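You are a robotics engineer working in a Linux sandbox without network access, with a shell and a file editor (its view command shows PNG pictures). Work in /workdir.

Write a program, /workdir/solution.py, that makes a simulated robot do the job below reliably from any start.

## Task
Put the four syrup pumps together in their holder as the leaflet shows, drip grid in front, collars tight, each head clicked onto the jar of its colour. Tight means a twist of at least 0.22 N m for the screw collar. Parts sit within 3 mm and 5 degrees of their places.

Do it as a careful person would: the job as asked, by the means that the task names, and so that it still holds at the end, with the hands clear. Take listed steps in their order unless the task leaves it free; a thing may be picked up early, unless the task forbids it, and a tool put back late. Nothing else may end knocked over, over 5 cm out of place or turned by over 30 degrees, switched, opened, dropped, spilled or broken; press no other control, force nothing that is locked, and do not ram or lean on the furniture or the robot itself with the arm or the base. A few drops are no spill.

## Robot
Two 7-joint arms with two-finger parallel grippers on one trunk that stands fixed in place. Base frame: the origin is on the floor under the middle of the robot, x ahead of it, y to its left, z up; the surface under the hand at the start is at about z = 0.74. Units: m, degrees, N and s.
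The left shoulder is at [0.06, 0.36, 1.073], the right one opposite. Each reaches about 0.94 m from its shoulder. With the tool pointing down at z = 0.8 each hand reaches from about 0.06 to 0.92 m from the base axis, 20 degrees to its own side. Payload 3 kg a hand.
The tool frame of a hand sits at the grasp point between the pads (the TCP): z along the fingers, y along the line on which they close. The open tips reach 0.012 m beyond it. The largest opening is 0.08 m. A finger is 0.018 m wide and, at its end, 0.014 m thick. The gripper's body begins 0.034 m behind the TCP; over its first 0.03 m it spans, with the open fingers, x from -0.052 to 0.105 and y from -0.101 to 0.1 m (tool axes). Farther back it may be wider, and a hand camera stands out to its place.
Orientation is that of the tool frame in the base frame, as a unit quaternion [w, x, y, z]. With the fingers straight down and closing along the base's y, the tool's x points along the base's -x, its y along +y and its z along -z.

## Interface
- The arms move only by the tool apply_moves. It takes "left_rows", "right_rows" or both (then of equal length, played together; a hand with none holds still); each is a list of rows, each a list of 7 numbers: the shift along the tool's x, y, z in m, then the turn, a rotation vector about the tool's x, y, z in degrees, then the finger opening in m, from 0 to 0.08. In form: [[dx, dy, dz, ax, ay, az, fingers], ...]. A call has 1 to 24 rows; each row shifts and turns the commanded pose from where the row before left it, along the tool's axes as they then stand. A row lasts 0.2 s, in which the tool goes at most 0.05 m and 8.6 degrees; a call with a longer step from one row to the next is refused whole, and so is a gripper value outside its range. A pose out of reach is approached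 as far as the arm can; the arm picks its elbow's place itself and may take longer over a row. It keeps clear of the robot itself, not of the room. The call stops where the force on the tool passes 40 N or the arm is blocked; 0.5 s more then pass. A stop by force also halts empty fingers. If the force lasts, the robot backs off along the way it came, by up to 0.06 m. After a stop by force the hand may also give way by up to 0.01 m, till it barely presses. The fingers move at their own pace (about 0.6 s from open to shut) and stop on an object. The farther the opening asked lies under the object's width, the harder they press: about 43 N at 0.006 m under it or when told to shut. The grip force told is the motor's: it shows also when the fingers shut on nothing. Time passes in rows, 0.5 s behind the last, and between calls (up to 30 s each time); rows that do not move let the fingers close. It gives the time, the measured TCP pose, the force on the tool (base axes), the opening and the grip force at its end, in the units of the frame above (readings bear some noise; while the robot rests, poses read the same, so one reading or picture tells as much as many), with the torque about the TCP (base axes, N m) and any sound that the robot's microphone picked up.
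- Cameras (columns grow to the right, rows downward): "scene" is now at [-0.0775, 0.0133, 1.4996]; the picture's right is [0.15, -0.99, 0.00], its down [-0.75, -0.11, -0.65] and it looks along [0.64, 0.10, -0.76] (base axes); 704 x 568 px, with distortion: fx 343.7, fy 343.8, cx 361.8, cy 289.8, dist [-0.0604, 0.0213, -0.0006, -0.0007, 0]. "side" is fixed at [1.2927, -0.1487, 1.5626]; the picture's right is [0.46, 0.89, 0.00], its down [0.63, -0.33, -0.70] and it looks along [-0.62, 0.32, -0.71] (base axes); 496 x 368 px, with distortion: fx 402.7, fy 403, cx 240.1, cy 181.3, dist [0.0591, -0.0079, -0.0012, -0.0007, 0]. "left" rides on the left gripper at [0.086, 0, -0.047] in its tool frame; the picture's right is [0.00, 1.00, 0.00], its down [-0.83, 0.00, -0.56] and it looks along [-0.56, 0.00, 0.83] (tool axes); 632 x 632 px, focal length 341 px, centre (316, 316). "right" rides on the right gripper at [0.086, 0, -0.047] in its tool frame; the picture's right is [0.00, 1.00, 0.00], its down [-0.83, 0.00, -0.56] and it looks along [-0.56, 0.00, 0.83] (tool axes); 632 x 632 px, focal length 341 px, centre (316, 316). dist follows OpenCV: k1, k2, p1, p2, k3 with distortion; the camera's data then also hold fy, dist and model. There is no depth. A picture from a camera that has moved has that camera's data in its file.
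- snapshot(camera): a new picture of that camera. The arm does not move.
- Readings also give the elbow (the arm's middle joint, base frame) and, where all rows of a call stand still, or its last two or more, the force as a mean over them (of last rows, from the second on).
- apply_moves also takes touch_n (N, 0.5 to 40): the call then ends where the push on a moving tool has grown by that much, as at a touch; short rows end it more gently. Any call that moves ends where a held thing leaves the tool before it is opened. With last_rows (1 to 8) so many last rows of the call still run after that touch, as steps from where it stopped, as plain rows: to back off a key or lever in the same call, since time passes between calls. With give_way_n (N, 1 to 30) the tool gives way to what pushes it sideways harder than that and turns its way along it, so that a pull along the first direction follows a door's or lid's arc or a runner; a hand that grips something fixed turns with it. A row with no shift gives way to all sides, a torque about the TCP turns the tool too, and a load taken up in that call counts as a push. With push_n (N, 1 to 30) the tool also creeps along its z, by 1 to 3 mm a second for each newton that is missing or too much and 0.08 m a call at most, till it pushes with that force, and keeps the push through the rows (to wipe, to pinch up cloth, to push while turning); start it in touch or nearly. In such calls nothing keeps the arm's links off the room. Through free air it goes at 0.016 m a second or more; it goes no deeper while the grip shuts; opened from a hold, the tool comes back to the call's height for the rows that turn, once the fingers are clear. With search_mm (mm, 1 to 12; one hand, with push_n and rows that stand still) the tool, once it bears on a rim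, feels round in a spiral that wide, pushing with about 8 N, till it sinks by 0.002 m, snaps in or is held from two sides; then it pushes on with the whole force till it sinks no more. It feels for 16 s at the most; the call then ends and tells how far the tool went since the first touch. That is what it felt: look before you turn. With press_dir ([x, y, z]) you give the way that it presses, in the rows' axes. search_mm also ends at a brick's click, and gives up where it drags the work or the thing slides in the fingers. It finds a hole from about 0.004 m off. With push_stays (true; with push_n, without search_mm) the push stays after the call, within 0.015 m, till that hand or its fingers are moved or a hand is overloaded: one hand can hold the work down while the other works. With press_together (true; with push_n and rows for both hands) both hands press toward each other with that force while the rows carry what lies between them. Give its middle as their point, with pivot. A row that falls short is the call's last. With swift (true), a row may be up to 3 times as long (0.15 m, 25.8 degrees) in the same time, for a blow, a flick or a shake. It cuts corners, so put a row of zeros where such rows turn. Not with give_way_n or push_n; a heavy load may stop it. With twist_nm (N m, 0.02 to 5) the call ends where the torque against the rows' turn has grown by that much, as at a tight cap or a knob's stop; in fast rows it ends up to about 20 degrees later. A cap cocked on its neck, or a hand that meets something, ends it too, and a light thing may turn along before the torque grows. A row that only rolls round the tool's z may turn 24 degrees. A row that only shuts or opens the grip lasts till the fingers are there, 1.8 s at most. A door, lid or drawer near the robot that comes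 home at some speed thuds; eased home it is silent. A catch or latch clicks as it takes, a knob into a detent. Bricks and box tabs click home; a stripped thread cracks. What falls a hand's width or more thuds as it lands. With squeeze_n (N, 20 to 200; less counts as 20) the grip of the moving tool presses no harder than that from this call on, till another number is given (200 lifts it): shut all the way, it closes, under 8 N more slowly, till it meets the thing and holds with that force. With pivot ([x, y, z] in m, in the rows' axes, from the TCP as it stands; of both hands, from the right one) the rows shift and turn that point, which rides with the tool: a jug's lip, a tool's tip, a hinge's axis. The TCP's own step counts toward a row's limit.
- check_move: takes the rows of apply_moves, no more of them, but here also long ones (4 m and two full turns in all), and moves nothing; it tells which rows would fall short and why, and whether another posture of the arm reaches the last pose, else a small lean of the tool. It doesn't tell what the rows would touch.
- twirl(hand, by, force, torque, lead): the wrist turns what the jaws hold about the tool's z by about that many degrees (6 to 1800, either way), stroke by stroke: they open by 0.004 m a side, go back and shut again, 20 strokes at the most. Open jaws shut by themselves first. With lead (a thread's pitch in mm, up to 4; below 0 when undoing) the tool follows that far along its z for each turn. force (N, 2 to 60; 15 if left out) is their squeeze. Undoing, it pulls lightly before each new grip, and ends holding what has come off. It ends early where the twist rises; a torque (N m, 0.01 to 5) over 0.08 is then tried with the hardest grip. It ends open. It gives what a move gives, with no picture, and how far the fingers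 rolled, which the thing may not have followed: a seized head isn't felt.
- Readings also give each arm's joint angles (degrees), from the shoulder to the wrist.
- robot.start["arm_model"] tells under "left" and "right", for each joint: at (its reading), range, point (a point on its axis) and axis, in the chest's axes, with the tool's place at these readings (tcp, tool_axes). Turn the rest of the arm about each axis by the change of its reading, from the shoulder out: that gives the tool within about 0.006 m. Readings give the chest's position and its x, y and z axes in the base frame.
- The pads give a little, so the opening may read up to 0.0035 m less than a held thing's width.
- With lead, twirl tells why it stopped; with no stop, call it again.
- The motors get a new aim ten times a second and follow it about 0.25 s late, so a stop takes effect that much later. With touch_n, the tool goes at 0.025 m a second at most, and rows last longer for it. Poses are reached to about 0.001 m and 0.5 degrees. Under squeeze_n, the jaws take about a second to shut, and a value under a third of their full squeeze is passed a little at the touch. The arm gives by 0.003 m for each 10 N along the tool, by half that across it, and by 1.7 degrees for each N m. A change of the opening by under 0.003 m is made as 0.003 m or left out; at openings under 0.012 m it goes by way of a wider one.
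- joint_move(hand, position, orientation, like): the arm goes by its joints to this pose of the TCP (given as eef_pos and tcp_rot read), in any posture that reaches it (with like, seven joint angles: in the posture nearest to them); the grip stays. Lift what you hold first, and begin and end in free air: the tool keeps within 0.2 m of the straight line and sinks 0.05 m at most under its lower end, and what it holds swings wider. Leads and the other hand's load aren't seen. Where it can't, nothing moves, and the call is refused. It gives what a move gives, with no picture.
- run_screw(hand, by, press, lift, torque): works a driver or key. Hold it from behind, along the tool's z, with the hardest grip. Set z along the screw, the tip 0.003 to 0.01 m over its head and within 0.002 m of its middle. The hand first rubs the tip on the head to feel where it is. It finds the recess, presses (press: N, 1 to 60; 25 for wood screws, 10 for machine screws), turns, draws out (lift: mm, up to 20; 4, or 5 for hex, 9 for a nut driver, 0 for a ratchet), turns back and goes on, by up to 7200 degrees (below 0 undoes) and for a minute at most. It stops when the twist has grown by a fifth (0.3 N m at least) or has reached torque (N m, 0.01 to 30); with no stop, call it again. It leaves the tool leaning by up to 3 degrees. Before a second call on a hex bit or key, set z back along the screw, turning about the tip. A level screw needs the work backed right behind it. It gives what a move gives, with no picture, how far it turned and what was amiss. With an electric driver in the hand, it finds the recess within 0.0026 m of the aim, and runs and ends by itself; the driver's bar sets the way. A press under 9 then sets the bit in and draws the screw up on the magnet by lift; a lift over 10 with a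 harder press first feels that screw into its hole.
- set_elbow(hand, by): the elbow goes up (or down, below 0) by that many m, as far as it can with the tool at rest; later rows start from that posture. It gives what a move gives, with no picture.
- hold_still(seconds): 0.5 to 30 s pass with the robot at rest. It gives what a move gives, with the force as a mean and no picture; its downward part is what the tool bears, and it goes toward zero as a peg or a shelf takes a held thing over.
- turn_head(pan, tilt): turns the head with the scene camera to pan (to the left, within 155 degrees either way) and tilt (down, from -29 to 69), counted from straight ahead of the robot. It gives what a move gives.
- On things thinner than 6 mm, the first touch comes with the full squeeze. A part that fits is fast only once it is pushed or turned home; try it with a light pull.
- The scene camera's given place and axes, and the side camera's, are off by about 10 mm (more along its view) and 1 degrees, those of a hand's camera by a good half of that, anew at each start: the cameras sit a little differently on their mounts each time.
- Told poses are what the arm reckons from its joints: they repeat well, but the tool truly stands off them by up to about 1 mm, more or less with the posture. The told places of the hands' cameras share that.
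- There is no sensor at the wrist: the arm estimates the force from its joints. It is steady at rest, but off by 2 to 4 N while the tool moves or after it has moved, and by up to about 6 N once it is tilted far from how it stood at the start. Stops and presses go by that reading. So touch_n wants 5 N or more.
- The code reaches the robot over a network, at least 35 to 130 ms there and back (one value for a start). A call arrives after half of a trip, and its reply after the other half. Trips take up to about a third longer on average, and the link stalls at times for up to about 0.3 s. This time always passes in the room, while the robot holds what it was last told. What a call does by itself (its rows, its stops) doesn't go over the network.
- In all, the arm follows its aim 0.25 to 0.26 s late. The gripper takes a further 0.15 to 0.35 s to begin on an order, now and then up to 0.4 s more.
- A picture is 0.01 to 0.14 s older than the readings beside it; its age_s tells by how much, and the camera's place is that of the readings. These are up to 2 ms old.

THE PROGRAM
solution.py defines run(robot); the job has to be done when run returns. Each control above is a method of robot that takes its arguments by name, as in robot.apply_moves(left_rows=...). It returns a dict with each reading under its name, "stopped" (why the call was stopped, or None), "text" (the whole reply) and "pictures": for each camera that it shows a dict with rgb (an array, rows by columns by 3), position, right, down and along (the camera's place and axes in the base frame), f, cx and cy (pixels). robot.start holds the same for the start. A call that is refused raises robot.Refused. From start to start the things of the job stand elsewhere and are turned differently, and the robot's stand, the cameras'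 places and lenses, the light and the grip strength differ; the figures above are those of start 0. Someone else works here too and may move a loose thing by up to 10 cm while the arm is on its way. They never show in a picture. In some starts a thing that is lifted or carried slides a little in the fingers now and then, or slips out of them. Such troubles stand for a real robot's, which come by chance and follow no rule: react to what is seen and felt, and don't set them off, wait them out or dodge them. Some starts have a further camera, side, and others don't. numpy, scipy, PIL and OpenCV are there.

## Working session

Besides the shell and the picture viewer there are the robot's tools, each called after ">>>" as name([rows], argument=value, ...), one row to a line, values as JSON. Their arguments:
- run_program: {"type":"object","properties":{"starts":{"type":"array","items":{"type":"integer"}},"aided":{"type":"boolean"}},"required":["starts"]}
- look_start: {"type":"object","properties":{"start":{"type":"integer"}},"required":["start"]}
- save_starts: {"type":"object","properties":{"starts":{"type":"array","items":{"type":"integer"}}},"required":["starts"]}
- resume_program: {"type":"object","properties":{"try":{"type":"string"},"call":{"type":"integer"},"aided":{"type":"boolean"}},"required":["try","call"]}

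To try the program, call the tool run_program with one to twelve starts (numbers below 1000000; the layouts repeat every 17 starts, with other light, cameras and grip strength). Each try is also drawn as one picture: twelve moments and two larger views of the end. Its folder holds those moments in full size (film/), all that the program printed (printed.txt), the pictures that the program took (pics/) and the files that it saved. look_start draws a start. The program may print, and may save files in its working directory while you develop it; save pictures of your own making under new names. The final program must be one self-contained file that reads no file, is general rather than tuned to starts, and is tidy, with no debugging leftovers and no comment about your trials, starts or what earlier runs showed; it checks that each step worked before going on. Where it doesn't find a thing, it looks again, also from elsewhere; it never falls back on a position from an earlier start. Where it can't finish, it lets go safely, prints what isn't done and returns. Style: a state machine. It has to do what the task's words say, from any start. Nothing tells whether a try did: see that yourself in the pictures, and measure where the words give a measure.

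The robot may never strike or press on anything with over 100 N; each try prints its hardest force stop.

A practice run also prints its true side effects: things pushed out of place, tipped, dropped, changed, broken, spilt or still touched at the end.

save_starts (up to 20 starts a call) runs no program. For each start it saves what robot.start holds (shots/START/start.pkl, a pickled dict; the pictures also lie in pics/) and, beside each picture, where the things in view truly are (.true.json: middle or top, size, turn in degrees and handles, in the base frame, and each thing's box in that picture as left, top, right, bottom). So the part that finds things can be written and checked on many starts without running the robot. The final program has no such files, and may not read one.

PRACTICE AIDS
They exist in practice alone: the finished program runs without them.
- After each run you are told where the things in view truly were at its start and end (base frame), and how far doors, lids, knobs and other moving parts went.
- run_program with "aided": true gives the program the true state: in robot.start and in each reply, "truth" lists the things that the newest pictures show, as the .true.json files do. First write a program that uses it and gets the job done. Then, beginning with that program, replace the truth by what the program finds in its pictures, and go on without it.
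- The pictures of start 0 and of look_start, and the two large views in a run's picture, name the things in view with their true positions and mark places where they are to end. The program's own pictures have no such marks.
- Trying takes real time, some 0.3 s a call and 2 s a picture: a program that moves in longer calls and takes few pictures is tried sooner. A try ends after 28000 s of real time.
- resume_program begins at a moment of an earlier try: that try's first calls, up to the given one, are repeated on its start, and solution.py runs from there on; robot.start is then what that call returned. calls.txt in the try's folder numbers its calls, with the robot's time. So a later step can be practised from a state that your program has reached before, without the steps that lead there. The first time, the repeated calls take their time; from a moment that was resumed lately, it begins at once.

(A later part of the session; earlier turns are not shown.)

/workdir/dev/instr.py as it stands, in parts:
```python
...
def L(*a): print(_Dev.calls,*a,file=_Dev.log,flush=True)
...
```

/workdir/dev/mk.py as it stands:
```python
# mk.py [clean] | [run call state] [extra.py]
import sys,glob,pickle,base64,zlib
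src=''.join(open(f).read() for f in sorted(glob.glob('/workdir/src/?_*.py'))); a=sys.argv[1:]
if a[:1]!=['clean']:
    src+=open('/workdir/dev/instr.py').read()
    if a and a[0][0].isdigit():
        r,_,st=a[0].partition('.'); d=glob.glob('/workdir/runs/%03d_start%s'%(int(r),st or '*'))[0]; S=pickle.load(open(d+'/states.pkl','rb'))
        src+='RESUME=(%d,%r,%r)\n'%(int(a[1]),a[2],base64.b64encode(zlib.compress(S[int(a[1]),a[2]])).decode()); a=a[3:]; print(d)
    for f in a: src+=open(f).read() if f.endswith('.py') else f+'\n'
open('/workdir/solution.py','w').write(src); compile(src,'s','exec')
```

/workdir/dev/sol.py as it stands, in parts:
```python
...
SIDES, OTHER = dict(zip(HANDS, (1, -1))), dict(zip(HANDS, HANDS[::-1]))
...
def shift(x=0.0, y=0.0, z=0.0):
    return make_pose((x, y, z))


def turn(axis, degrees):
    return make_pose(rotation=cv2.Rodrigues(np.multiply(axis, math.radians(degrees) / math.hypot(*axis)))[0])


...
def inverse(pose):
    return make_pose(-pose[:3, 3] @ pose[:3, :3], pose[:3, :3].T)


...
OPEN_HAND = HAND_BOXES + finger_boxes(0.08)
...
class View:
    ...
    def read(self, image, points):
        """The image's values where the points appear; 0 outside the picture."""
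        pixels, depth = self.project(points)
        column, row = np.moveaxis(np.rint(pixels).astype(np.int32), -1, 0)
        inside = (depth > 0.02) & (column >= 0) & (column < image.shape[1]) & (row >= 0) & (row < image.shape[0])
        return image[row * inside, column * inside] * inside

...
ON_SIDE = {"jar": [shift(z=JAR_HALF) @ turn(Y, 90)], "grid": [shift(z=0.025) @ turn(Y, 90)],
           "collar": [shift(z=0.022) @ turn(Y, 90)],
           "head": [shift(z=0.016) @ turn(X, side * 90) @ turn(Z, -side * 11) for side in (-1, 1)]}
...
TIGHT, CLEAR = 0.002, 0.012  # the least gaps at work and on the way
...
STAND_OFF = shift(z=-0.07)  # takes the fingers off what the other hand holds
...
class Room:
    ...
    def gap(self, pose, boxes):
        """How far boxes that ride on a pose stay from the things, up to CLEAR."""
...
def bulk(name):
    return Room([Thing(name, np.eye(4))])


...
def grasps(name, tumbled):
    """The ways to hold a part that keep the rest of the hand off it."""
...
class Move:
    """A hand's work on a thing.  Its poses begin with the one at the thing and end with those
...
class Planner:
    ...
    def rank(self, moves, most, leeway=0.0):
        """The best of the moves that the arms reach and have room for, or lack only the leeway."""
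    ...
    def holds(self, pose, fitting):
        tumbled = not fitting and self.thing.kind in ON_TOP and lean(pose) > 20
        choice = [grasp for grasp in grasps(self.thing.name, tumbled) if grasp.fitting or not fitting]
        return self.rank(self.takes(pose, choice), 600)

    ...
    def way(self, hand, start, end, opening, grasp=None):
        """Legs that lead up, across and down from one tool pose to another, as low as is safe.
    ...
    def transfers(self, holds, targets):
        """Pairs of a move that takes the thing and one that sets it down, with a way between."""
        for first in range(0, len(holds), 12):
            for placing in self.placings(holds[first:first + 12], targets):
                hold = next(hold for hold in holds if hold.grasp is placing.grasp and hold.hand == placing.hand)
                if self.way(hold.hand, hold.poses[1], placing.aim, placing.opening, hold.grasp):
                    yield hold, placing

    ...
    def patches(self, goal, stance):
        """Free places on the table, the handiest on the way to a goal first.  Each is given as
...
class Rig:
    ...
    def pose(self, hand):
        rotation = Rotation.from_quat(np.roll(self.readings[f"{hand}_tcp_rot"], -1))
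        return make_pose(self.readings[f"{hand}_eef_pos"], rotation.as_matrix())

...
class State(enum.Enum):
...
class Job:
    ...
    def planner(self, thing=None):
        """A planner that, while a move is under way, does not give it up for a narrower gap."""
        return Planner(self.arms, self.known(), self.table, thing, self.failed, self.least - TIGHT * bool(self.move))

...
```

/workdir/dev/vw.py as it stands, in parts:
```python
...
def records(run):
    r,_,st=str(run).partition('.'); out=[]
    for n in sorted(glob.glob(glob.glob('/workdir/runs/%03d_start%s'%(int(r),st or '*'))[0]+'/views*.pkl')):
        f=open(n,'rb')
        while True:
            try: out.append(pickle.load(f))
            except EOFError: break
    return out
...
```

```bash
cd /workdir/dev; grep -v "^[0-9]*   # find" ../runs/044_start67/log.txt | cut -c1-165 | head -120
```

```text
145 SURVEY t260
146     apply r 15  [0.5784, -0.5607, 1.1294] [0.1, 0.2, 0.0] 0.0636 [-27, -1, 6, 111, 0, 70, -21]
183 CHOOSE t299
183   plan PICK right grid [ 0.754 -0.071  0.762] lean10 c4.3 [-0.  0. -2.] skew0 None c15.5 cpu29
183 PICK t299 right grid
184     apply l 8  [0.5804, 0.5599, 1.1299] [-1.3, -0.3, 0.6] 0.0801 [-24, -1, 3, 110, 0, 70, -22]
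185     apply r 17  [0.7482, -0.0714, 0.8903] [-0.9, -1.1, 0.0] 0.0636 [-7, 51, 41, 83, -45, 52, -43]
186     set_e r 0  [0.7487, -0.0709, 0.8907] [0.0, 0.0, -0.4] 0.0636 [9, 44, 19, 85, -24, 46, -53]
188   # sight grid q0.74 n90 [ 1.3 -0.4  0. ] [-0. -0. -0.] 
188   # sight grid q0.74 n90 [ 0.  -0.2  0. ] [ 0. -0. -0.] 
189     apply r 24 T8 [0.7509, -0.0708, 0.7955] [0.1, 0.2, 0.1] 0.0636 [11, 54, 16, 82, -26, 38, -51]
190     apply r 1 T8 [0.751, -0.0709, 0.7916] [-0.6, 0.0, -0.7] 0.0636 [11, 54, 16, 82, -26, 38, -51]
192   # sight grid q0.47 n85 [-0.2  0.   0. ] [-0.   0.  -0.2] 
192   # sight grid q0.45 n85 [-0.1  0.   0. ] [-0.  -0.  -0.1] 
193     apply r 8 T8 [0.7538, -0.0718, 0.7624] [-0.7, 0.5, -0.2] 0.0636 [11, 58, 15, 79, -27, 37, -51]
194     apply r 1  [0.7538, -0.0718, 0.7623] [-1.0, 0.5, -0.2] 0.0507 [12, 58, 14, 79, -27, 37, -50]
195     apply r 5  [0.7489, -0.0713, 0.7923] [-0.4, -0.1, -1.2] 0.0507 [11, 54, 15, 82, -26, 38, -50]
197   # check_load grid q0.23 n57 [ 0.  -0.3  0.4] [-1.4 -0.  -0.1] 
197   # check_load grid q0.21 n57 [-0.2 -0.3  1. ] [-1.7  0.  -0.3] 
197 !!! TROUBLE the grid is not seen between the fingers
197 RECOVER t351 right grid
198     apply r 1  [0.749, -0.0713, 0.7923] [-0.4, -0.1, -1.2] 0.0507 [11, 54, 15, 82, -26, 38, -50]
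199     apply r 5  [0.7485, -0.0708, 0.8225] [-0.6, -0.2, -2.8] 0.0507 [10, 51, 16, 84, -25, 40, -51]
200     apply r 4  [0.7474, -0.0703, 0.8864] [-0.3, 1.1, -2.5] 0.0507 [9, 44, 18, 85, -23, 45, -52]
201     apply r 17  [0.5187, 0.3205, 0.8874] [-1.4, 0.4, -2.4] 0.0501 [37, 68, 38, 49, -32, 63, -115]
202     set_e r 0  [0.5187, 0.3206, 0.8876] [-1.4, 0.1, -2.6] 0.0501 [44, 64, 21, 50, -15, 60, -121]
203     apply r 5  [0.5199, 0.3193, 0.7863] [-1.4, 1.0, -1.2] 0.0501 [46, 74, 20, 45, -16, 54, -121]
204     apply r 15 T6 [0.5202, 0.3212, 0.7652] [-2.1, -1.6, 4.1] 0.0501 [47, 80, 20, 38, -16, 56, -122]
205     apply r 1  [0.5201, 0.3211, 0.7652] [-1.2, -0.1, -0.2] 0.0641 [47, 79, 20, 39, -16, 55, -122]
206     apply r 15  [0.5212, 0.3156, 0.8857] [-1.1, 0.3, -1.0] 0.0641 [44, 63, 22, 52, -15, 59, -121]
206 SURVEY t373
207     apply r 2  [0.5198, 0.3156, 0.8899] [-1.2, -0.1, -0.9] 0.0641 [44, 62, 22, 52, -15, 60, -121]
208     apply r 13  [0.5484, -0.1232, 1.0097] [-0.4, 0.5, -0.4] 0.0641 [20, 1, 6, 128, -3, 47, -62]
209     apply r 13  [0.5772, -0.5604, 1.1297] [-0.9, 0.3, -0.1] 0.0641 [-5, -1, -16, 111, 0, 70, -21]
246 CHOOSE t416
246   plan PICK left grid [0.52  0.322 0.759] lean0 c0.4 [0. 0. 1.] skew0 None c12.2 cpu19
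246 PICK t416 left grid
247     apply r 8  [0.5805, -0.5607, 1.1303] [-0.4, 0.7, -1.0] 0.0801 [-13, 0, -8, 110, 0, 70, -21]
248     apply l 6  [0.5192, 0.3216, 0.8903] [-1.0, -2.1, 0.8] 0.0641 [-24, 4, 28, 145, -4, 32, 8]
250   # sight grid q0.91 n91 [-0.9 -0.3  0. ] [0. 0. 0.] 
250   # sight grid q0.91 n91 [-0.2 -0.   0. ] [ 0.  0. -0.] 
251     apply l 24 T8 [0.5193, 0.3223, 0.7966] [-2.2, -0.4, 0.8] 0.0641 [-19, 20, 20, 143, -23, 19, 22]
252     apply l 2 T8 [0.5199, 0.3224, 0.7888] [-1.6, -1.0, 2.1] 0.0641 [-18, 22, 19, 143, -24, 18, 23]
254   # sight grid q0.85 n85 [ 0.  -0.5  0. ] [0.  0.  0.1] 
254   # sight grid q0.87 n85 [-0.  0.  0.] [ 0.  0. -0.] 
255     apply l 8 T8 [0.5185, 0.3208, 0.759] [-0.1, 0.0, 2.9] 0.0641 [-15, 27, 15, 141, -27, 15, 26]
256     apply l 1  [0.5184, 0.3208, 0.7591] [0.0, -0.4, 2.8] 0.0498 [-15, 27, 15, 141, -27, 15, 26]
257     apply l 5  [0.5186, 0.3211, 0.7891] [1.1, -1.5, -2.2] 0.0498 [-18, 22, 19, 143, -23, 18, 22]
259   # check_load grid q0.76 n46 [ 0.  -0.1 -0.9] [-0.1 -0.  -0.2] 
259   # check_load grid q0.97 n48 [ 0.  -0.2 -2.1] [-0.1 -0.2  0. ] 
259 HAND_OVER t459 left grid
260     apply l 9  [0.5186, 0.3204, 0.99] [-0.4, -1.1, -2.3] 0.0498 [-24, -10, 29, 141, 6, 48, 1]
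261     apply l 23  [0.6505, -0.0015, 0.9897] [0.0, -1.0, -4.7] 0.0498 [-24, 46, 50, 106, 80, 55, 40]
262     set_e l 0  [0.6502, -0.0016, 0.9901] [1.7, -0.1, -4.2] 0.0498 [-4, 35, 24, 106, 93, 69, 39]
263     apply l 2  [0.6505, -0.0004, 0.9793] [-0.8, -2.9, -2.8] 0.0498 [-4, 37, 24, 105, 93, 70, 38]
264     apply r 18  [0.6507, -0.0894, 0.9441] [-0.9, 4.0, -2.8] 0.0801 [7, 36, 0, 108, 95, 86, -144]
265     apply r 3  [0.6504, -0.0893, 0.9191] [1.3, 3.8, -2.5] 0.0801 [7, 39, 0, 107, 95, 86, -146]
266     apply r 18 T8 [0.6505, -0.0194, 0.9185] [-0.2, 3.2, -3.8] 0.0801 [12, 41, 2, 104, 100, 81, -146]
267     apply r 1  [0.6507, -0.0194, 0.9185] [0.0, 3.3, -3.7] 0.0498 [12, 41, 2, 104, 100, 81, -146]
268     apply l 1  [0.6501, -0.0004, 0.9791] [-1.4, -0.7, -2.8] 0.0798 [-4, 37, 24, 105, 93, 70, 38]
269     apply l 9  [0.6502, 0.0696, 0.978] [0.1, -3.1, -2.5] 0.0798 [-10, 34, 22, 109, 89, 76, 38]
270     apply l 18  [0.5816, 0.5602, 1.1291] [0.5, -0.8, 1.2] 0.0798 [-21, 0, 0, 110, 0, 71, -21]
270 CARRY t489 right grid
271     apply r 10  [0.6503, -0.0205, 1.1598] [-0.2, 3.2, -4.3] 0.0498 [11, 16, 4, 107, 97, 77, -124]
272     apply r 23  [0.4215, 0.2549, 1.1594] [-0.6, -0.2, -1.8] 0.0498 [59, 32, 0, 60, 0, 88, 60]
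273     apply r 15  [0.4597, 0.3207, 0.7844] [-1.2, 0.5, -0.6] 0.0498 [59, 70, 1, 49, -1, 61, 60]
273 AIM t500 right grid
274     apply r 2  [0.4598, 0.3206, 0.7847] [-1.3, 0.4, -0.8] 0.0498 [59, 70, 1, 50, -1, 61, 60]
276   # check_load grid q0.98 n56 [-0.3 -0.1 -2. ] [-0.1  1.4 -0. ] 
276   # check_load grid q0.99 n56 [-0.3 -0.2 -2. ] [-0.1  1.4 -0. ] 
276 FIT t503 right grid
277     apply r 15 T6 [0.461, 0.3207, 0.7607] [-1.5, -0.5, 0.5] 0.0498 [59, 73, 1, 47, -1, 60, 60] stopped in row 15 (right hand): the force on the tool changed by a
277 RELEASE t507 right grid
278     apply r 1  [0.4603, 0.3197, 0.7608] [-1.5, 0.2, -0.2] 0.0596 [59, 73, 1, 46, -1, 61, 60]
279     apply r 15  [0.4602, 0.3193, 0.8899] [-0.4, 1.0, -0.7] 0.0596 [59, 59, 1, 52, -1, 68, 60]
281   # sight grid q1.00 n114 [-4.7  0.6  0. ] [0.  0.  0.1] 
281   # sight grid q1.00 n114 [-0.3  0.   0. ] [ 0.  0. -0.] 
281 CHOOSE t512
281   plan PICK left grid [0.515 0.321 0.765] lean0 c0.3 [ 0.  0. 25.] skew0 tray c1.6 cpu2
281 PICK t512 left grid
282     apply r 22  [0.5812, -0.5625, 1.1258] [-0.6, 0.4, -0.7] 0.0596 [10, 0, -31, 110, 0, 70, -21]
283     apply r 2  [0.5806, -0.5593, 1.1296] [-1.3, 0.1, -0.7] 0.0596 [10, 0, -31, 110, 0, 70, -21]
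284     joint r 0  [0.5807, -0.5594, 1.1297] [-1.2, 0.2, -0.7] 0.0596 [10, 0, -31, 110, 0, 70, -21]
285     apply l 13  [0.5485, 0.4397, 1.0094] [-1.7, 0.1, 0.6] 0.0638 [-13, -5, 3, 134, 0, 51, -99]
286     apply l 13  [0.5156, 0.321, 0.8889] [-0.8, 0.0, 1.1] 0.0638 [-4, 4, 9, 146, -2, 31, -174]
288   # sight grid q0.96 n93 [-0.9  0.2  0. ] [0.  0.  0.2] 
288   # sight grid q0.95 n93 [ 2.8  0.  -0. ] [ 0.  0. -0.] 
289     apply l 24 T8 [0.5138, 0.3206, 0.7957] [-0.9, 0.2, 1.1] 0.0638 [-3, 19, 7, 145, -6, 17, -170]
291   # sight grid q0.12 n89 [-1.2  0.1  0. ] [0.  0.  0.2] 
291   # sight grid q0.52 n103 [-0.8 -0.1  0. ] [ 0.   0.  -0.6] 
291 CHOOSE t537
291   plan PICK right grid [0.465 0.305 0.765] lean0 c0.0 [ 0.  0. 25.] skew0 tray c1.4 cpu2
291 PICK t537 right grid
292     apply l 4  [0.5138, 0.3208, 0.8909] [-1.5, 0.3, -0.9] 0.0638 [-6, 3, 11, 146, 0, 31, -175]
293     apply l 13  [0.5477, 0.441, 1.011] [-2.5, 1.0, -0.1] 0.0638 [-14, -5, 4, 134, 1, 51, -100]
294     apply l 13  [0.58, 0.5612, 1.1299] [-0.4, -1.0, -0.9] 0.0638 [-21, 0, 0, 110, 0, 70, -21]
295     apply r 13  [0.5228, -0.1266, 1.0097] [-0.1, -0.2, 0.1] 0.0638 [34, -1, -7, 129, 0, 52, -63]
296     apply r 13  [0.4641, 0.3056, 0.8902] [0.4, 0.0, -0.5] 0.0638 [52, 56, 12, 59, -11, 66, -117]
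298   # sight grid q0.90 n93 [-2.3 -0.5  0. ] [0.  0.  0.5] 
298   # sight grid q0.95 n94 [2.2 1.  0. ] [ 0.  0. -0.] 
298 CHOOSE t554
298   plan PICK right grid [0.459 0.305 0.765] lean0 c0.0 [ 0.  0. 25.] skew0 tray c1.4 cpu2
298 PICK t554 right grid
299     apply r 13  [0.4617, 0.3051, 0.8909] [-0.9, -0.2, 0.1] 0.0638 [61, 55, -4, 60, 3, 65, -32]
300     apply r 13  [0.4584, 0.3048, 0.8904] [-0.9, 0.7, -0.8] 0.0638 [70, 56, -18, 61, 17, 65, 52]
302   # sight grid q0.98 n93 [ 2.5 -0.5  0. ] [ 0.  0. -0.] 
302   # sight grid q1.00 n93 [-1.2  1.   0. ] [ 0.  0. -0.] 
303     apply r 24 T8 [0.4638, 0.3046, 0.7946] [-0.3, 0.0, -0.9] 0.0638 [68, 66, -16, 57, 17, 59, 52]
305   # sight grid q0.92 n87 [ 0.1 -0.2 -0. ] [ 0.   0.  -0.1] 
305   # sight grid q0.98 n87 [ 0.1 -0.  -0. ] [ 0.   0.  -0.4] 
306     apply r 8 T8 [0.4633, 0.3041, 0.7651] [-0.4, 0.2, -0.4] 0.0638 [67, 69, -16, 55, 17, 58, 52]
307     apply r 1  [0.4635, 0.304, 0.7649] [-0.1, 0.1, -0.3] 0.0496 [67, 69, -16, 56, 17, 58, 52]
308     apply r 5  [0.4633, 0.3039, 0.7949] [-1.5, -0.2, -0.4] 0.0496 [68, 65, -16, 58, 16, 59, 52]
310   # check_load grid q0.97 n60 [-0.1  0.   0.6] [ 0.   0.2 -0.2] 
310   # check_load grid q1.00 n60 [-0.1  0.   0.9] [ 0.   0.3 -0.2] 
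310 CARRY t576 right grid
311     apply r 5  [0.4642, 0.3035, 0.8945] [0.0, 1.2, -1.0] 0.0496 [68, 56, -16, 60, 15, 66, 52]
312     apply r 17  [0.5865, -0.0497, 0.8948] [0.3, 0.0, -1.4] 0.0496 [39, 24, -9, 114, 6, 43, -63]
313     apply r 5  [0.5848, -0.0486, 0.8145] [-0.9, 0.1, -0.7] 0.0496 [39, 33, -8, 114, 8, 34, -65]
313 AIM t584 right grid
```

View /workdir/runs/044_start67/film.png

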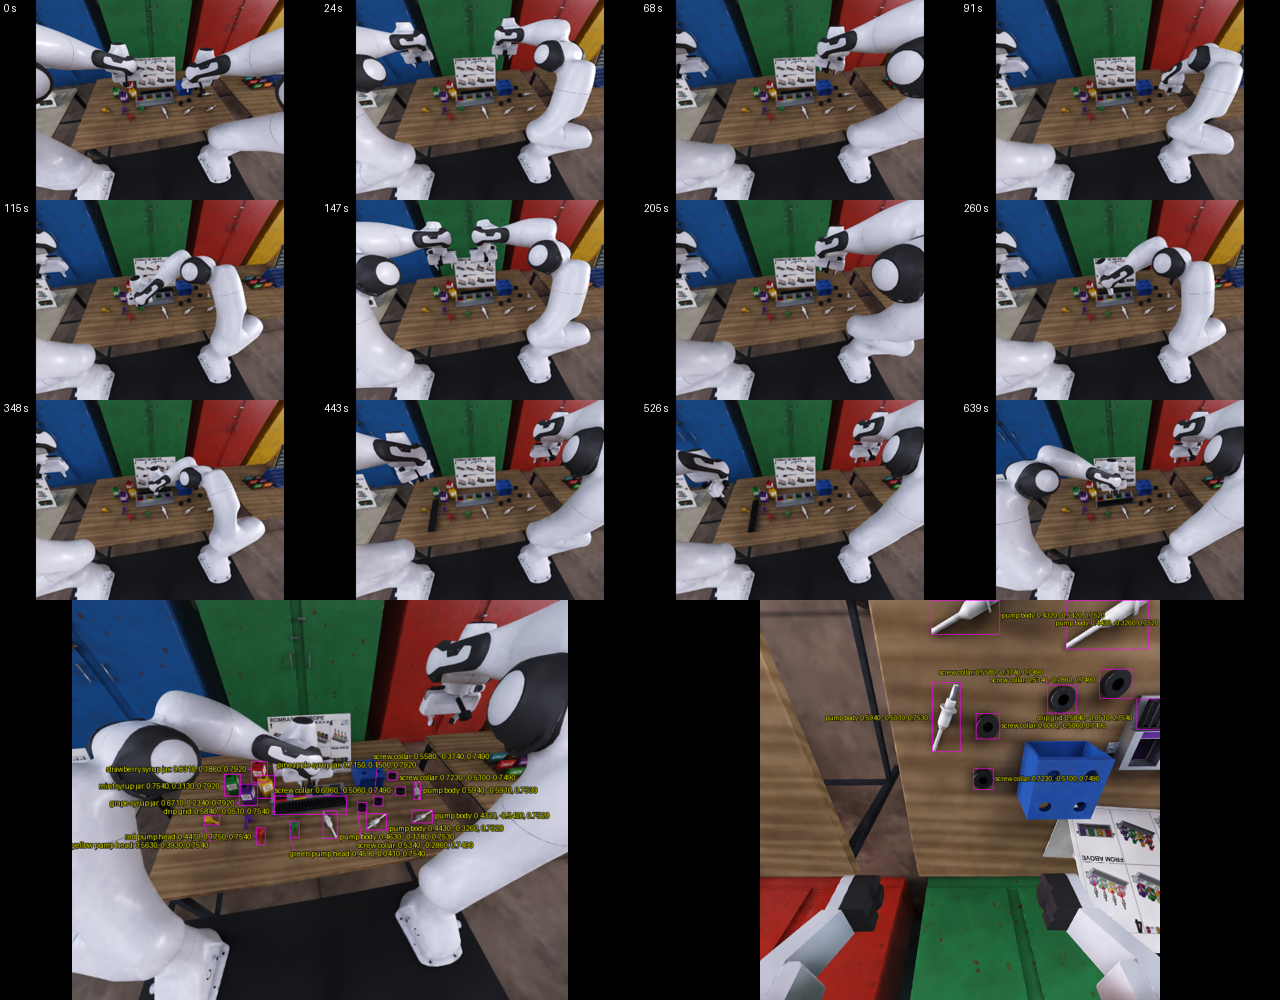

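```bash
cd /workdir/dev; python vw.py 44.67 192 197 259 288 291 276
```

```text
(no output)
```

View /tmp/a.png

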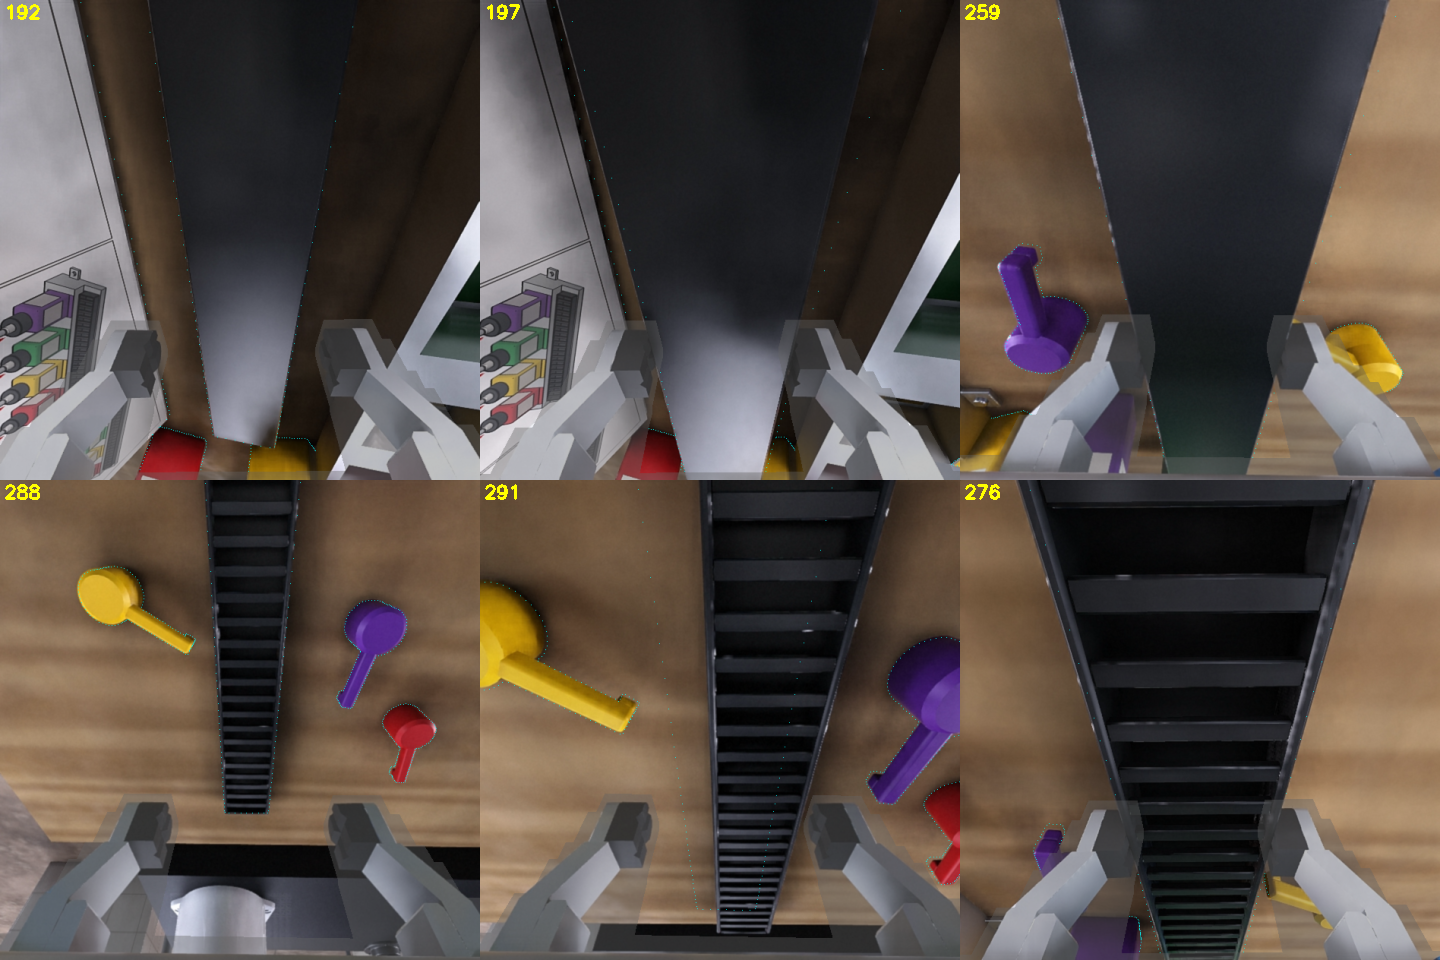

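```bash
cd /workdir/dev; cat > xg.py <<'EOF'
def HOOK(j):
    def choose():
        del j.choose
        g=next(t for t in j.things if t.kind=='grid'); P=j.planner(g)
        def reaching(hand, places, choice):
            tools = [(place @ grasp.pose, cost + grasp.cost, grasp) for place, cost in places for grasp in choice]
            return P.rank([Move(hand, [tool, tool, tool @ STAND_OFF], 0.08, cost, g, grasp) for tool, cost, grasp in tools if SIDES[hand] * tool[1, 2] < -0.5], 36)
        tops=[x for x in grasps('grid',True) if x.width<0.03 and abs(x.pose[0,2])>0.9999 and x.slack>0.01 and abs(x.pose[0,3])<0.026]
        on_end = [(shift(x, 0, z) @ turn(Z, yaw) @ turn(X, end), 5 * z) for x in (0.45, 0.55, 0.65) for z in (0.98, 1.08) for yaw in range(0, 360, 45) for end in (-90, 90)]
        out=[]
        for hold in P.holds(g.pose,True)[:4]:
            back = inverse(hold.grasp.pose)
            offers = [(o.poses[0] @ back, o.cost) for o in reaching(hold.hand, on_end, [hold.grasp]) if P.way(hold.hand, hold.poses[1], o.poses[0], hold.opening, hold.grasp)]
            beside = [top for top in tops if bulk("hand").gap(back @ top.pose, OPEN_HAND) >= CLEAR]
            for t,p in itertools.islice(P.transfers(reaching(OTHER[hold.hand], offers, beside),next(P.patches(g.middle,ON_SIDE['grid']))),1): out.append((hold,t,p))
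        j.move,j.taking,j.placing=min(out,key=lambda m:m[2].cost)
        rel=j.release
        def release():
            del j.release
            try: rel()
            except Trouble as e: L('hook trouble',e)
            g.pose=None; j.move=None; return State.SURVEY
        j.release=release
        return State.PICK
    j.choose=choose
STOP=lambda s,n,r: n=="settle"
EOF
python mk.py 44.67 298 choose xg.py; python smoke.py
```

```text
/workdir/runs/044_start67
pick: the grid is no longer where it was
smoke ok
303 !!! TROUBLE the grid is no longer where it was
```

>>> resume_program(try="runs/044_start67", call=298)

```text
start 67: the program ran to its end; ended at 665 s after 69 calls; force stops 0; side effects: none; picture: runs/045_start67/film.png
truly, at the start (base frame, m): drip grid middle [0.734, -0.085, 0.75], turned -89.0 degrees; strawberry syrup jar middle [0.831, 0.186, 0.792], turned -11.0 degrees; pump body middle [0.443, -0.326, 0.752], turned -149.0 degrees; pineapple syrup jar middle [0.715, 0.15, 0.792], turned -65.0 degrees; pump body middle [0.463, -0.118, 0.753], turned -80.0 degrees; mint syrup jar middle [0.754, 0.313, 0.792], turned -83.0 degrees; pump body middle [0.609, -0.588, 0.755], turned -175.0 degrees; grape syrup jar middle [0.671, 0.234, 0.792], turned -95.0 degrees; pump body middle [0.432, -0.542, 0.752], turned -158.0 degrees; screw collar middle [0.534, -0.286, 0.749], turned -27.0 degrees; red pump head middle [0.447, 0.175, 0.754], turned -82.0 degrees; screw collar middle [0.558, -0.374, 0.749], turned 41.0 degrees; yellow pump head middle [0.563, 0.393, 0.754], turned -33.0 degrees; screw collar middle [0.606, -0.506, 0.749], turned -102.0 degrees; green pump head middle [0.519, 0.083, 0.754], turned -115.0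 degrees; screw collar middle [0.723, -0.51, 0.749], turned -83.0 degrees
truly, at the end (base frame, m): drip grid middle [0.584, -0.05, 0.754], turned 90.0 degrees; strawberry syrup jar middle [0.831, 0.186, 0.792], turned -11.0 degrees; pump body middle [0.443, -0.326, 0.752], turned -149.0 degrees; pineapple syrup jar middle [0.715, 0.15, 0.792], turned -65.0 degrees; pump body middle [0.463, -0.118, 0.753], turned -80.0 degrees; mint syrup jar middle [0.754, 0.313, 0.792], turned -83.0 degrees; pump body middle [0.594, -0.591, 0.753], turned -148.0 degrees; grape syrup jar middle [0.671, 0.234, 0.792], turned -95.0 degrees; pump body middle [0.432, -0.542, 0.752], turned -158.0 degrees; screw collar middle [0.534, -0.286, 0.749], turned -27.0 degrees; red pump head middle [0.447, 0.175, 0.754], turned -82.0 degrees; screw collar middle [0.558, -0.374, 0.749], turned 41.0 degrees; yellow pump head middle [0.563, 0.393, 0.754], turned -33.0 degrees; screw collar middle [0.606, -0.506, 0.749], turned -102.0 degrees; green pump head middle [0.459, 0.041, 0.754], turned -110.0 degrees; screw collar middle [0.723, -0.51, 0.749], turned -83.0 degrees
CRASH                       ~~~~~^^^^^^^^^^^^^^^^^^^^^^^^^^
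  File "solution.py", line 61, in apply
    return np.asarray(points) @ pose[:3, :3].T + pose[:3, 3]
                                ~~~~^^^^^^^^
TypeError: 'NoneType' object is not subscriptable

calls 367 t 665 real 145 cpu 25
```

```bash
cd /workdir/dev; grep -v "^[0-9]*   # find" ../runs/045_start67/log.txt | grep -v " apply " | cut -c1-165 | head -70; tail -22 ../runs/045_start67/log.txt | cut -c1-150 | head -14
```

```text
298 PICK t554 right grid
301     set_e r 0  [0.4589, 0.305, 0.8906] [0.3, 0.4, -0.6] 0.0636 [72, 52, -18, 70, 6, 55, 58]
303   # sight grid q0.91 n86 [1.2 0.5 0. ] [ 0.  0. -1.] 
303   # sight grid q0.99 n87 [0.9 1.1 0. ] [ 0.   0.  -0.1] 
303 CHOOSE t584
303   plan PICK right grid [0.467 0.305 0.765] lean0 c0.0 [ 0.  0. 25.] skew0 tray c1.4 cpu2
303 PICK t584 right grid
307   # sight grid q0.89 n93 [-0.9  0.1  0. ] [0.  0.  0.1] 
307   # sight grid q0.88 n93 [ 2.9 -0.   0. ] [0.  0.  0.1] 
310   # sight grid q0.70 n87 [ 1.1 -0.9  0. ] [0.  0.  0.7] 
310   # sight grid q0.70 n87 [ 0.6 -0.1  0. ] [0.  0.  0.9] 
315   # check_load grid q0.69 n62 [0.1 0.1 0.1] [ 0.  -0.2 -0.1] 
315   # check_load grid q0.72 n69 [ 1.   0.3 -1.4] [ 0.2 -2.  -0.5] 
315 CARRY t606 right grid
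318 AIM t614 right grid
321   # check_load grid q0.89 n65 [ 0.  -0.4 -0.1] [-1.3 -0.  -0.4] 
321   # check_load grid q0.90 n66 [ 0.1 -0.5 -0.4] [-1.6 -0.1 -0.4] 
321   # watch green head q0.31 n90 [ 0. -0. -0.] [0. 0. 0.] 
321 FIT t616 right grid
324 RELEASE t620 right grid
328   # sits grid q0.94 n93 [0.4 0.1 2.2] [-0.9 -0.   0.1] 
328 SURVEY t625
330     joint r 0  [0.5808, -0.5594, 1.1298] [-0.2, 0.2, -0.8] 0.0736 [4, -1, -24, 110, 0, 70, -21]
367 Traceback (most recent call last):
  File "solution.py", line 2339, in run
    try: j.run()
         ~~~~~^^
  File "solution.py", line 1643, in run
    state = getattr(self, state.name.lower())()
  File "solution.py", line 2299, in g
    try: r=f(s)
           ~^^^
  File "solution.py", line 1937, in survey
    self.locate(views)
    ~~~~~~~~~~~^^^^^^^
  File "solution.py", line 1703, in locate
    if not self.sits(thing, views):
           ~~~~~~~~~^^^^^^^^^^^^^^
  File "solution.py", line 1739, in sits
    fit = any_way_round(fit_outline, thing, thing.pose, views, self.known(thing), free, (0.008, 0.005, *FINE_SPANS))
  File "solution.py", line 785, in any_way_round
    fit = fitter(thing, pose, *rest)
  File "solution.py", line 2280, in fit_outline
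    f=_fo(thing,pose,views,others,freedom,*a,**k)
  File "solution.py", line 467, in fit_outline
    frame = make_pose(apply(pose, thing.shape.middle)) if frame is None else frame
                      ~~~~~^^^^^^^^^^^^^^^^^^^^^^^^^^
  File "solution.py", line 61, in apply
    return np.asarray(points) @ pose[:3, :3].T + pose[:3, 3]
                                ~~~~^^^^^^^^
TypeError: 'NoneType' object is not subscriptable

    try: r=f(s)
           ~^^^
  File "solution.py", line 1937, in survey
    self.locate(views)
    ~~~~~~~~~~~^^^^^^^
  File "solution.py", line 1703, in locate
    if not self.sits(thing, views):
           ~~~~~~~~~^^^^^^^^^^^^^^
  File "solution.py", line 1739, in sits
    fit = any_way_round(fit_outline, thing, thing.pose, views, self.known(thing), free, (0.008, 0.005, *FINE_SPANS))
  File "solution.py", line 785, in any_way_round
    fit = fitter(thing, pose, *rest)
  File "solution.py", line 2280, in fit_outline
    f=_fo(thing,pose,views,others,freedom,*a,**k)
```

```bash
cd /workdir/dev; python - <<'EOF'
s=open('xg.py').read()
s=s.replace("        del j.choose\n","").replace("        rel=j.release\n","").replace("            del j.release\n            try: rel()","            del j.release, j.choose\n            try: j.release()")
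open('xg.py','w').write(s)
EOF
python mk.py 44.67 298 choose xg.py; python smoke.py
```

```text
/workdir/runs/044_start67
pick: the grid is no longer where it was
smoke ok
303 !!! TROUBLE the grid is no longer where it was
```

>>> resume_program(try="runs/044_start67", call=298)

```text
start 67: the program ran to its end; ended at 920 s after 153 calls; force stops 0; side effects: none; picture: runs/046_start67/film.png
truly, at the start (base frame, m): drip grid middle [0.734, -0.085, 0.75], turned -89.0 degrees; strawberry syrup jar middle [0.831, 0.186, 0.792], turned -11.0 degrees; pump body middle [0.443, -0.326, 0.752], turned -149.0 degrees; pineapple syrup jar middle [0.715, 0.15, 0.792], turned -65.0 degrees; pump body middle [0.463, -0.118, 0.753], turned -80.0 degrees; mint syrup jar middle [0.754, 0.313, 0.792], turned -83.0 degrees; pump body middle [0.609, -0.588, 0.755], turned -175.0 degrees; grape syrup jar middle [0.671, 0.234, 0.792], turned -95.0 degrees; pump body middle [0.432, -0.542, 0.752], turned -158.0 degrees; screw collar middle [0.534, -0.286, 0.749], turned -27.0 degrees; red pump head middle [0.447, 0.175, 0.754], turned -82.0 degrees; screw collar middle [0.558, -0.374, 0.749], turned 41.0 degrees; yellow pump head middle [0.563, 0.393, 0.754], turned -33.0 degrees; screw collar middle [0.606, -0.506, 0.749], turned -102.0 degrees; green pump head middle [0.519, 0.083, 0.754], turned -115.0 degrees; screw collar middle [0.723, -0.51, 0.749], turned -83.0 degrees
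truly, at the end (base frame, m): drip grid middle [0.584, -0.05, 0.754], turned -90.0 degrees; strawberry syrup jar middle [0.831, 0.186, 0.792], turned -11.0 degrees; pump body middle [0.443, -0.326, 0.752], turned -149.0 degrees; pineapple syrup jar middle [0.715, 0.15, 0.792], turned -65.0 degrees; pump body middle [0.463, -0.118, 0.753], turned -80.0 degrees; mint syrup jar middle [0.754, 0.313, 0.792], turned -83.0 degrees; pump body middle [0.594, -0.591, 0.753], turned -148.0 degrees; grape syrup jar middle [0.671, 0.234, 0.792], turned -95.0 degrees; pump body middle [0.432, -0.542, 0.752], turned -158.0 degrees; screw collar middle [0.534, -0.286, 0.749], turned -27.0 degrees; red pump head middle [0.447, 0.175, 0.754], turned -82.0 degrees; screw collar middle [0.558, -0.374, 0.749], turned 41.0 degrees; yellow pump head middle [0.563, 0.393, 0.754], turned -33.0 degrees; screw collar middle [0.606, -0.506, 0.749], turned -102.0 degrees; green pump head middle [0.459, 0.041, 0.754], turned -110.0 degrees; screw collar middle [0.723, -0.51, 0.749], turned -83.0 degrees
dev stop
Not done: red jar not fitted, yellow jar not fitted, green jar not fitted, purple jar not fitted, body not fitted, body not fitted, body not fitted, body not fitted, collar not fitted, collar not fitted, collar not fitted, collar not fitted, red head not fitted, yellow head not fitted, green head not fitted, purple head not fitted
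calls 451 t 920 real 445 cpu 93
```

```bash
cd /workdir/dev; grep -v " apply " ../runs/046_start67/log.txt | cut -c1-125 | head -80; python vw.py 46.67 $(python - <<'EOF'
from vw import *
R=records('46.67'); print(*[r['call'] for r in R if r['state']=='release'])
EOF
)
```

```text
298 PICK t554 right grid
301     set_e r 0  [0.4592, 0.3052, 0.8904] [0.1, -0.1, -1.1] 0.0636 [73, 52, -18, 69, 7, 55, 58]
303   # sight grid q0.89 n85 [1.8 0.4 0. ] [ 0.  0. -1.] 
303   # sight grid q0.99 n89 [-0.5  0.  -0. ] [0. 0. 0.] 
303   # watch yellow head q0.32 n116 [0. 0. 0.] [0. 0. 0.] 
303 PICK t584 left grid
305     joint r 0  [0.5791, -0.5597, 1.1294] [-0.3, 0.3, -0.2] 0.0636 [6, -1, -27, 111, 0, 70, -21]
308   # sight grid q0.99 n99 [-1.3 -0.3 -0. ] [0.  0.  0.1] 
308   # sight grid q1.00 n99 [-0.2 -0.  -0. ] [ 0.  0. -0.] 
311   # sight grid q0.94 n76 [-0.  -0.2 -0. ] [ 0.   0.  -0.2] 
311   # sight grid q0.95 n76 [0. 0. 0.] [0. 0. 0.] 
316   # check_load grid q0.99 n44 [0.  0.1 0.3] [ 0.1 -0.2  0.1] 
316   # check_load grid q0.99 n44 [0.1 0.1 0.6] [ 0.  -0.3  0.1] 
316 HAND_OVER t625 left grid
320     set_e l 0  [0.5703, 0.0195, 0.9797] [0.6, -1.4, -3.0] 0.0496 [-4, 44, 24, 88, 50, 97, -130]
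326 CARRY t653 right grid
328 AIM t659 right grid
331   # check_load grid q0.66 n54 [0.3 0.7 0.5] [-0.  -0.4  0.3] 
331   # check_load grid q0.80 n55 [ 1.9  0.6 -0.1] [ 0.  -0.3  0.3] 
331 FIT t661 right grid
332 RELEASE t665 right grid
336   # sight grid q0.86 n120 [ 1.2  1.1 -0. ] [-0.9  0.   0.7] 
336   # sight grid q0.86 n120 [ 0.3 -0.1 -0. ] [-0.3  0.1  0. ] 
336 SURVEY t670
338     joint r 0  [0.5766, -0.56, 1.1319] [-1.9, 0.4, 0.2] 0.0305 [6, -1, -27, 111, -1, 70, -20]
375   # find grid [(0.79, 0.461, 0.292, 0.765, 90)]
375 CHOOSE t713
375   plan PICK left grid [0.461 0.302 0.789] lean0 c0.4 [-24.   0.  10.] skew0 None c11.3 cpu19
375 PICK t713 left grid
379   # sight grid q0.96 n86 [ 0.3 -0.7 -1.4] [-0.2 -0.4 -0. ] 
379   # sight grid q0.98 n86 [ 0.2 -0.1 -1.2] [-0.4 -0.4 -0.1] 
379 CHOOSE t748
379   plan PICK left grid [0.461 0.301 0.788] lean9 c0.4 [-25.   0.  10.] skew0 None c11.3 cpu18
379 PICK t748 left grid
382   # sight grid q0.98 n93 [ 0.4 -0.1 -0. ] [-0.   0.1  0.1] 
382   # sight grid q0.96 n93 [ 0.4 -0.   0.1] [-0.   0.1  0. ] 
385   # sight grid q0.99 n71 [ 0.   0.1 -0.6] [-0.2  0.2 -0.1] 
385   # sight grid q0.94 n71 [-0.   0.  -0.5] [-0.1  0.4  0. ] 
390   # check_load grid q0.94 n32 [-0.3  0.2  0.3] [ 0.   0.6 -0.4] 
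390   # check_load grid q1.00 n30 [-0.   0.2  2.4] [ 0.   0.4 -0.3] 
390 HAND_OVER t781 left grid
399 CARRY t810 right grid
403 AIM t822 right grid
406   # check_load grid q0.79 n59 [ 0.6 -0.2  1.3] [-0.1 -0.7 -0. ] 
406   # check_load grid q0.83 n57 [ 1.3 -0.2  1.6] [-0.1 -0.6  0. ] 
406 FIT t824 right grid
407 RELEASE t828 right grid
411   # sight grid q0.97 n120 [ 0.4 -0.4  0. ] [ 0.   0.  -0.6] 
411   # sight grid q0.97 n120 [ 0. -0.  0.] [ 0.  0. -0.] 
411 CHOOSE t834
411   plan PICK left grid [0.52  0.32  0.765] lean0 c0.4 [ 0.  0. 25.] skew0 tray c1.8 cpu2
411 PICK t834 left grid
413     joint r 0  [0.5807, -0.5608, 1.1319] [-2.9, 0.7, 0.0] 0.0599 [34, -1, -55, 110, -1, 70, -21]
416   # sight grid q0.95 n93 [-0.3 -0.2  0. ] [ 0.  0. -0.] 
416   # sight grid q0.92 n93 [-0. -0.  0.] [0. 0. 0.] 
420   # sight grid q0.99 n89 [ 0.5 -0.4  0. ] [ 0.  0. -0.] 
420   # sight grid q0.99 n89 [0.3 0.  0. ] [ 0.  0. -0.] 
425   # check_load grid q0.98 n56 [ 0.  -0.   0.1] [-0.  -0.1  0. ] 
425   # check_load grid q0.98 n56 [ 0.  -0.   0.1] [-0.  -0.1  0. ] 
425 CARRY t862 left grid
428     set_e l 0  [0.585, -0.05, 0.8951] [-2.2, -0.5, 0.0] 0.0496 [19, 34, 22, 100, -16, 50, -42]
429 AIM t870 left grid
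432   # check_load grid q0.41 n58 [-0.1  0.2  0. ] [0.7 0.  0.3] 
432   # check_load grid q0.59 n65 [-0.1  0.8 -2. ] [2.6 0.1 0. ] 
432 FIT t872 left grid
435 RELEASE t877 left grid
439   # sits grid q0.63 n91 [2.8 0.3 1. ] [1.1 0.  0.2] 
439 CHOOSE t882
439   plan SETTLE left grid [ 0.585 -0.049  0.776] lean0 c0.0 cpu0
439 SETTLE t882 left grid
```

View /tmp/a.png

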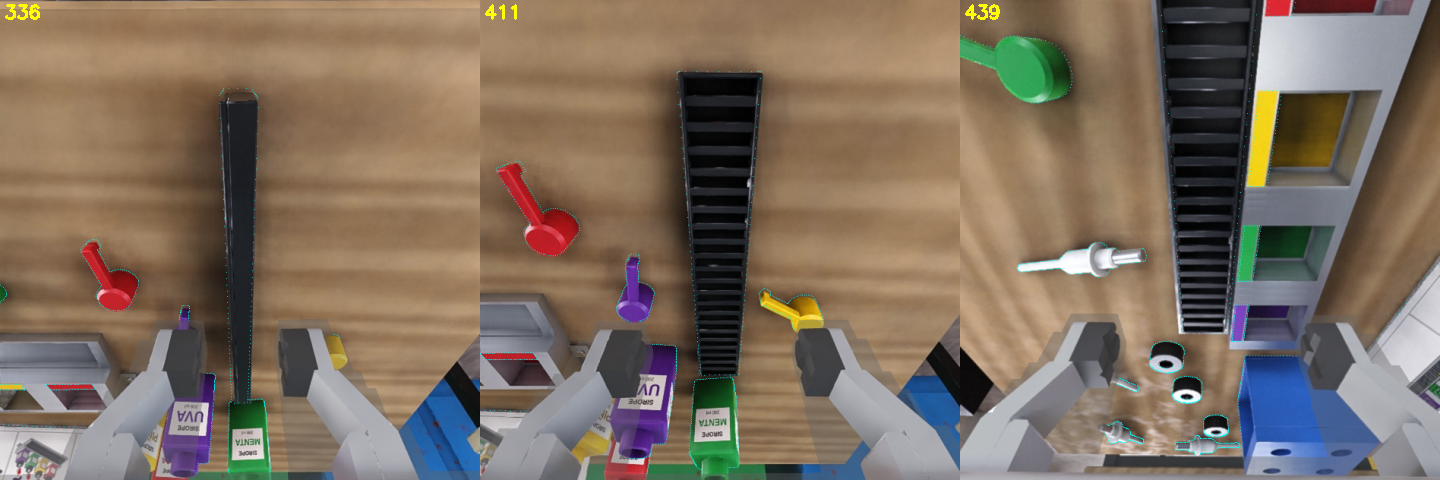

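```bash
cd /workdir/dev; python unused.py; awk 'length>120' ../src/*.py; python mk.py; python smoke.py; cp -r ../src src_run047
```

```text
unused: []
undefined: set()
pick: the body is no longer where it was
smoke ok
37   plan PICK right body [ 0.838 -0.002  0.778] lean22 c2.1 [ 6. -0. -6.] skew0 None c2.6 cpu2
43 !!! TROUBLE the body is no longer where it was
```

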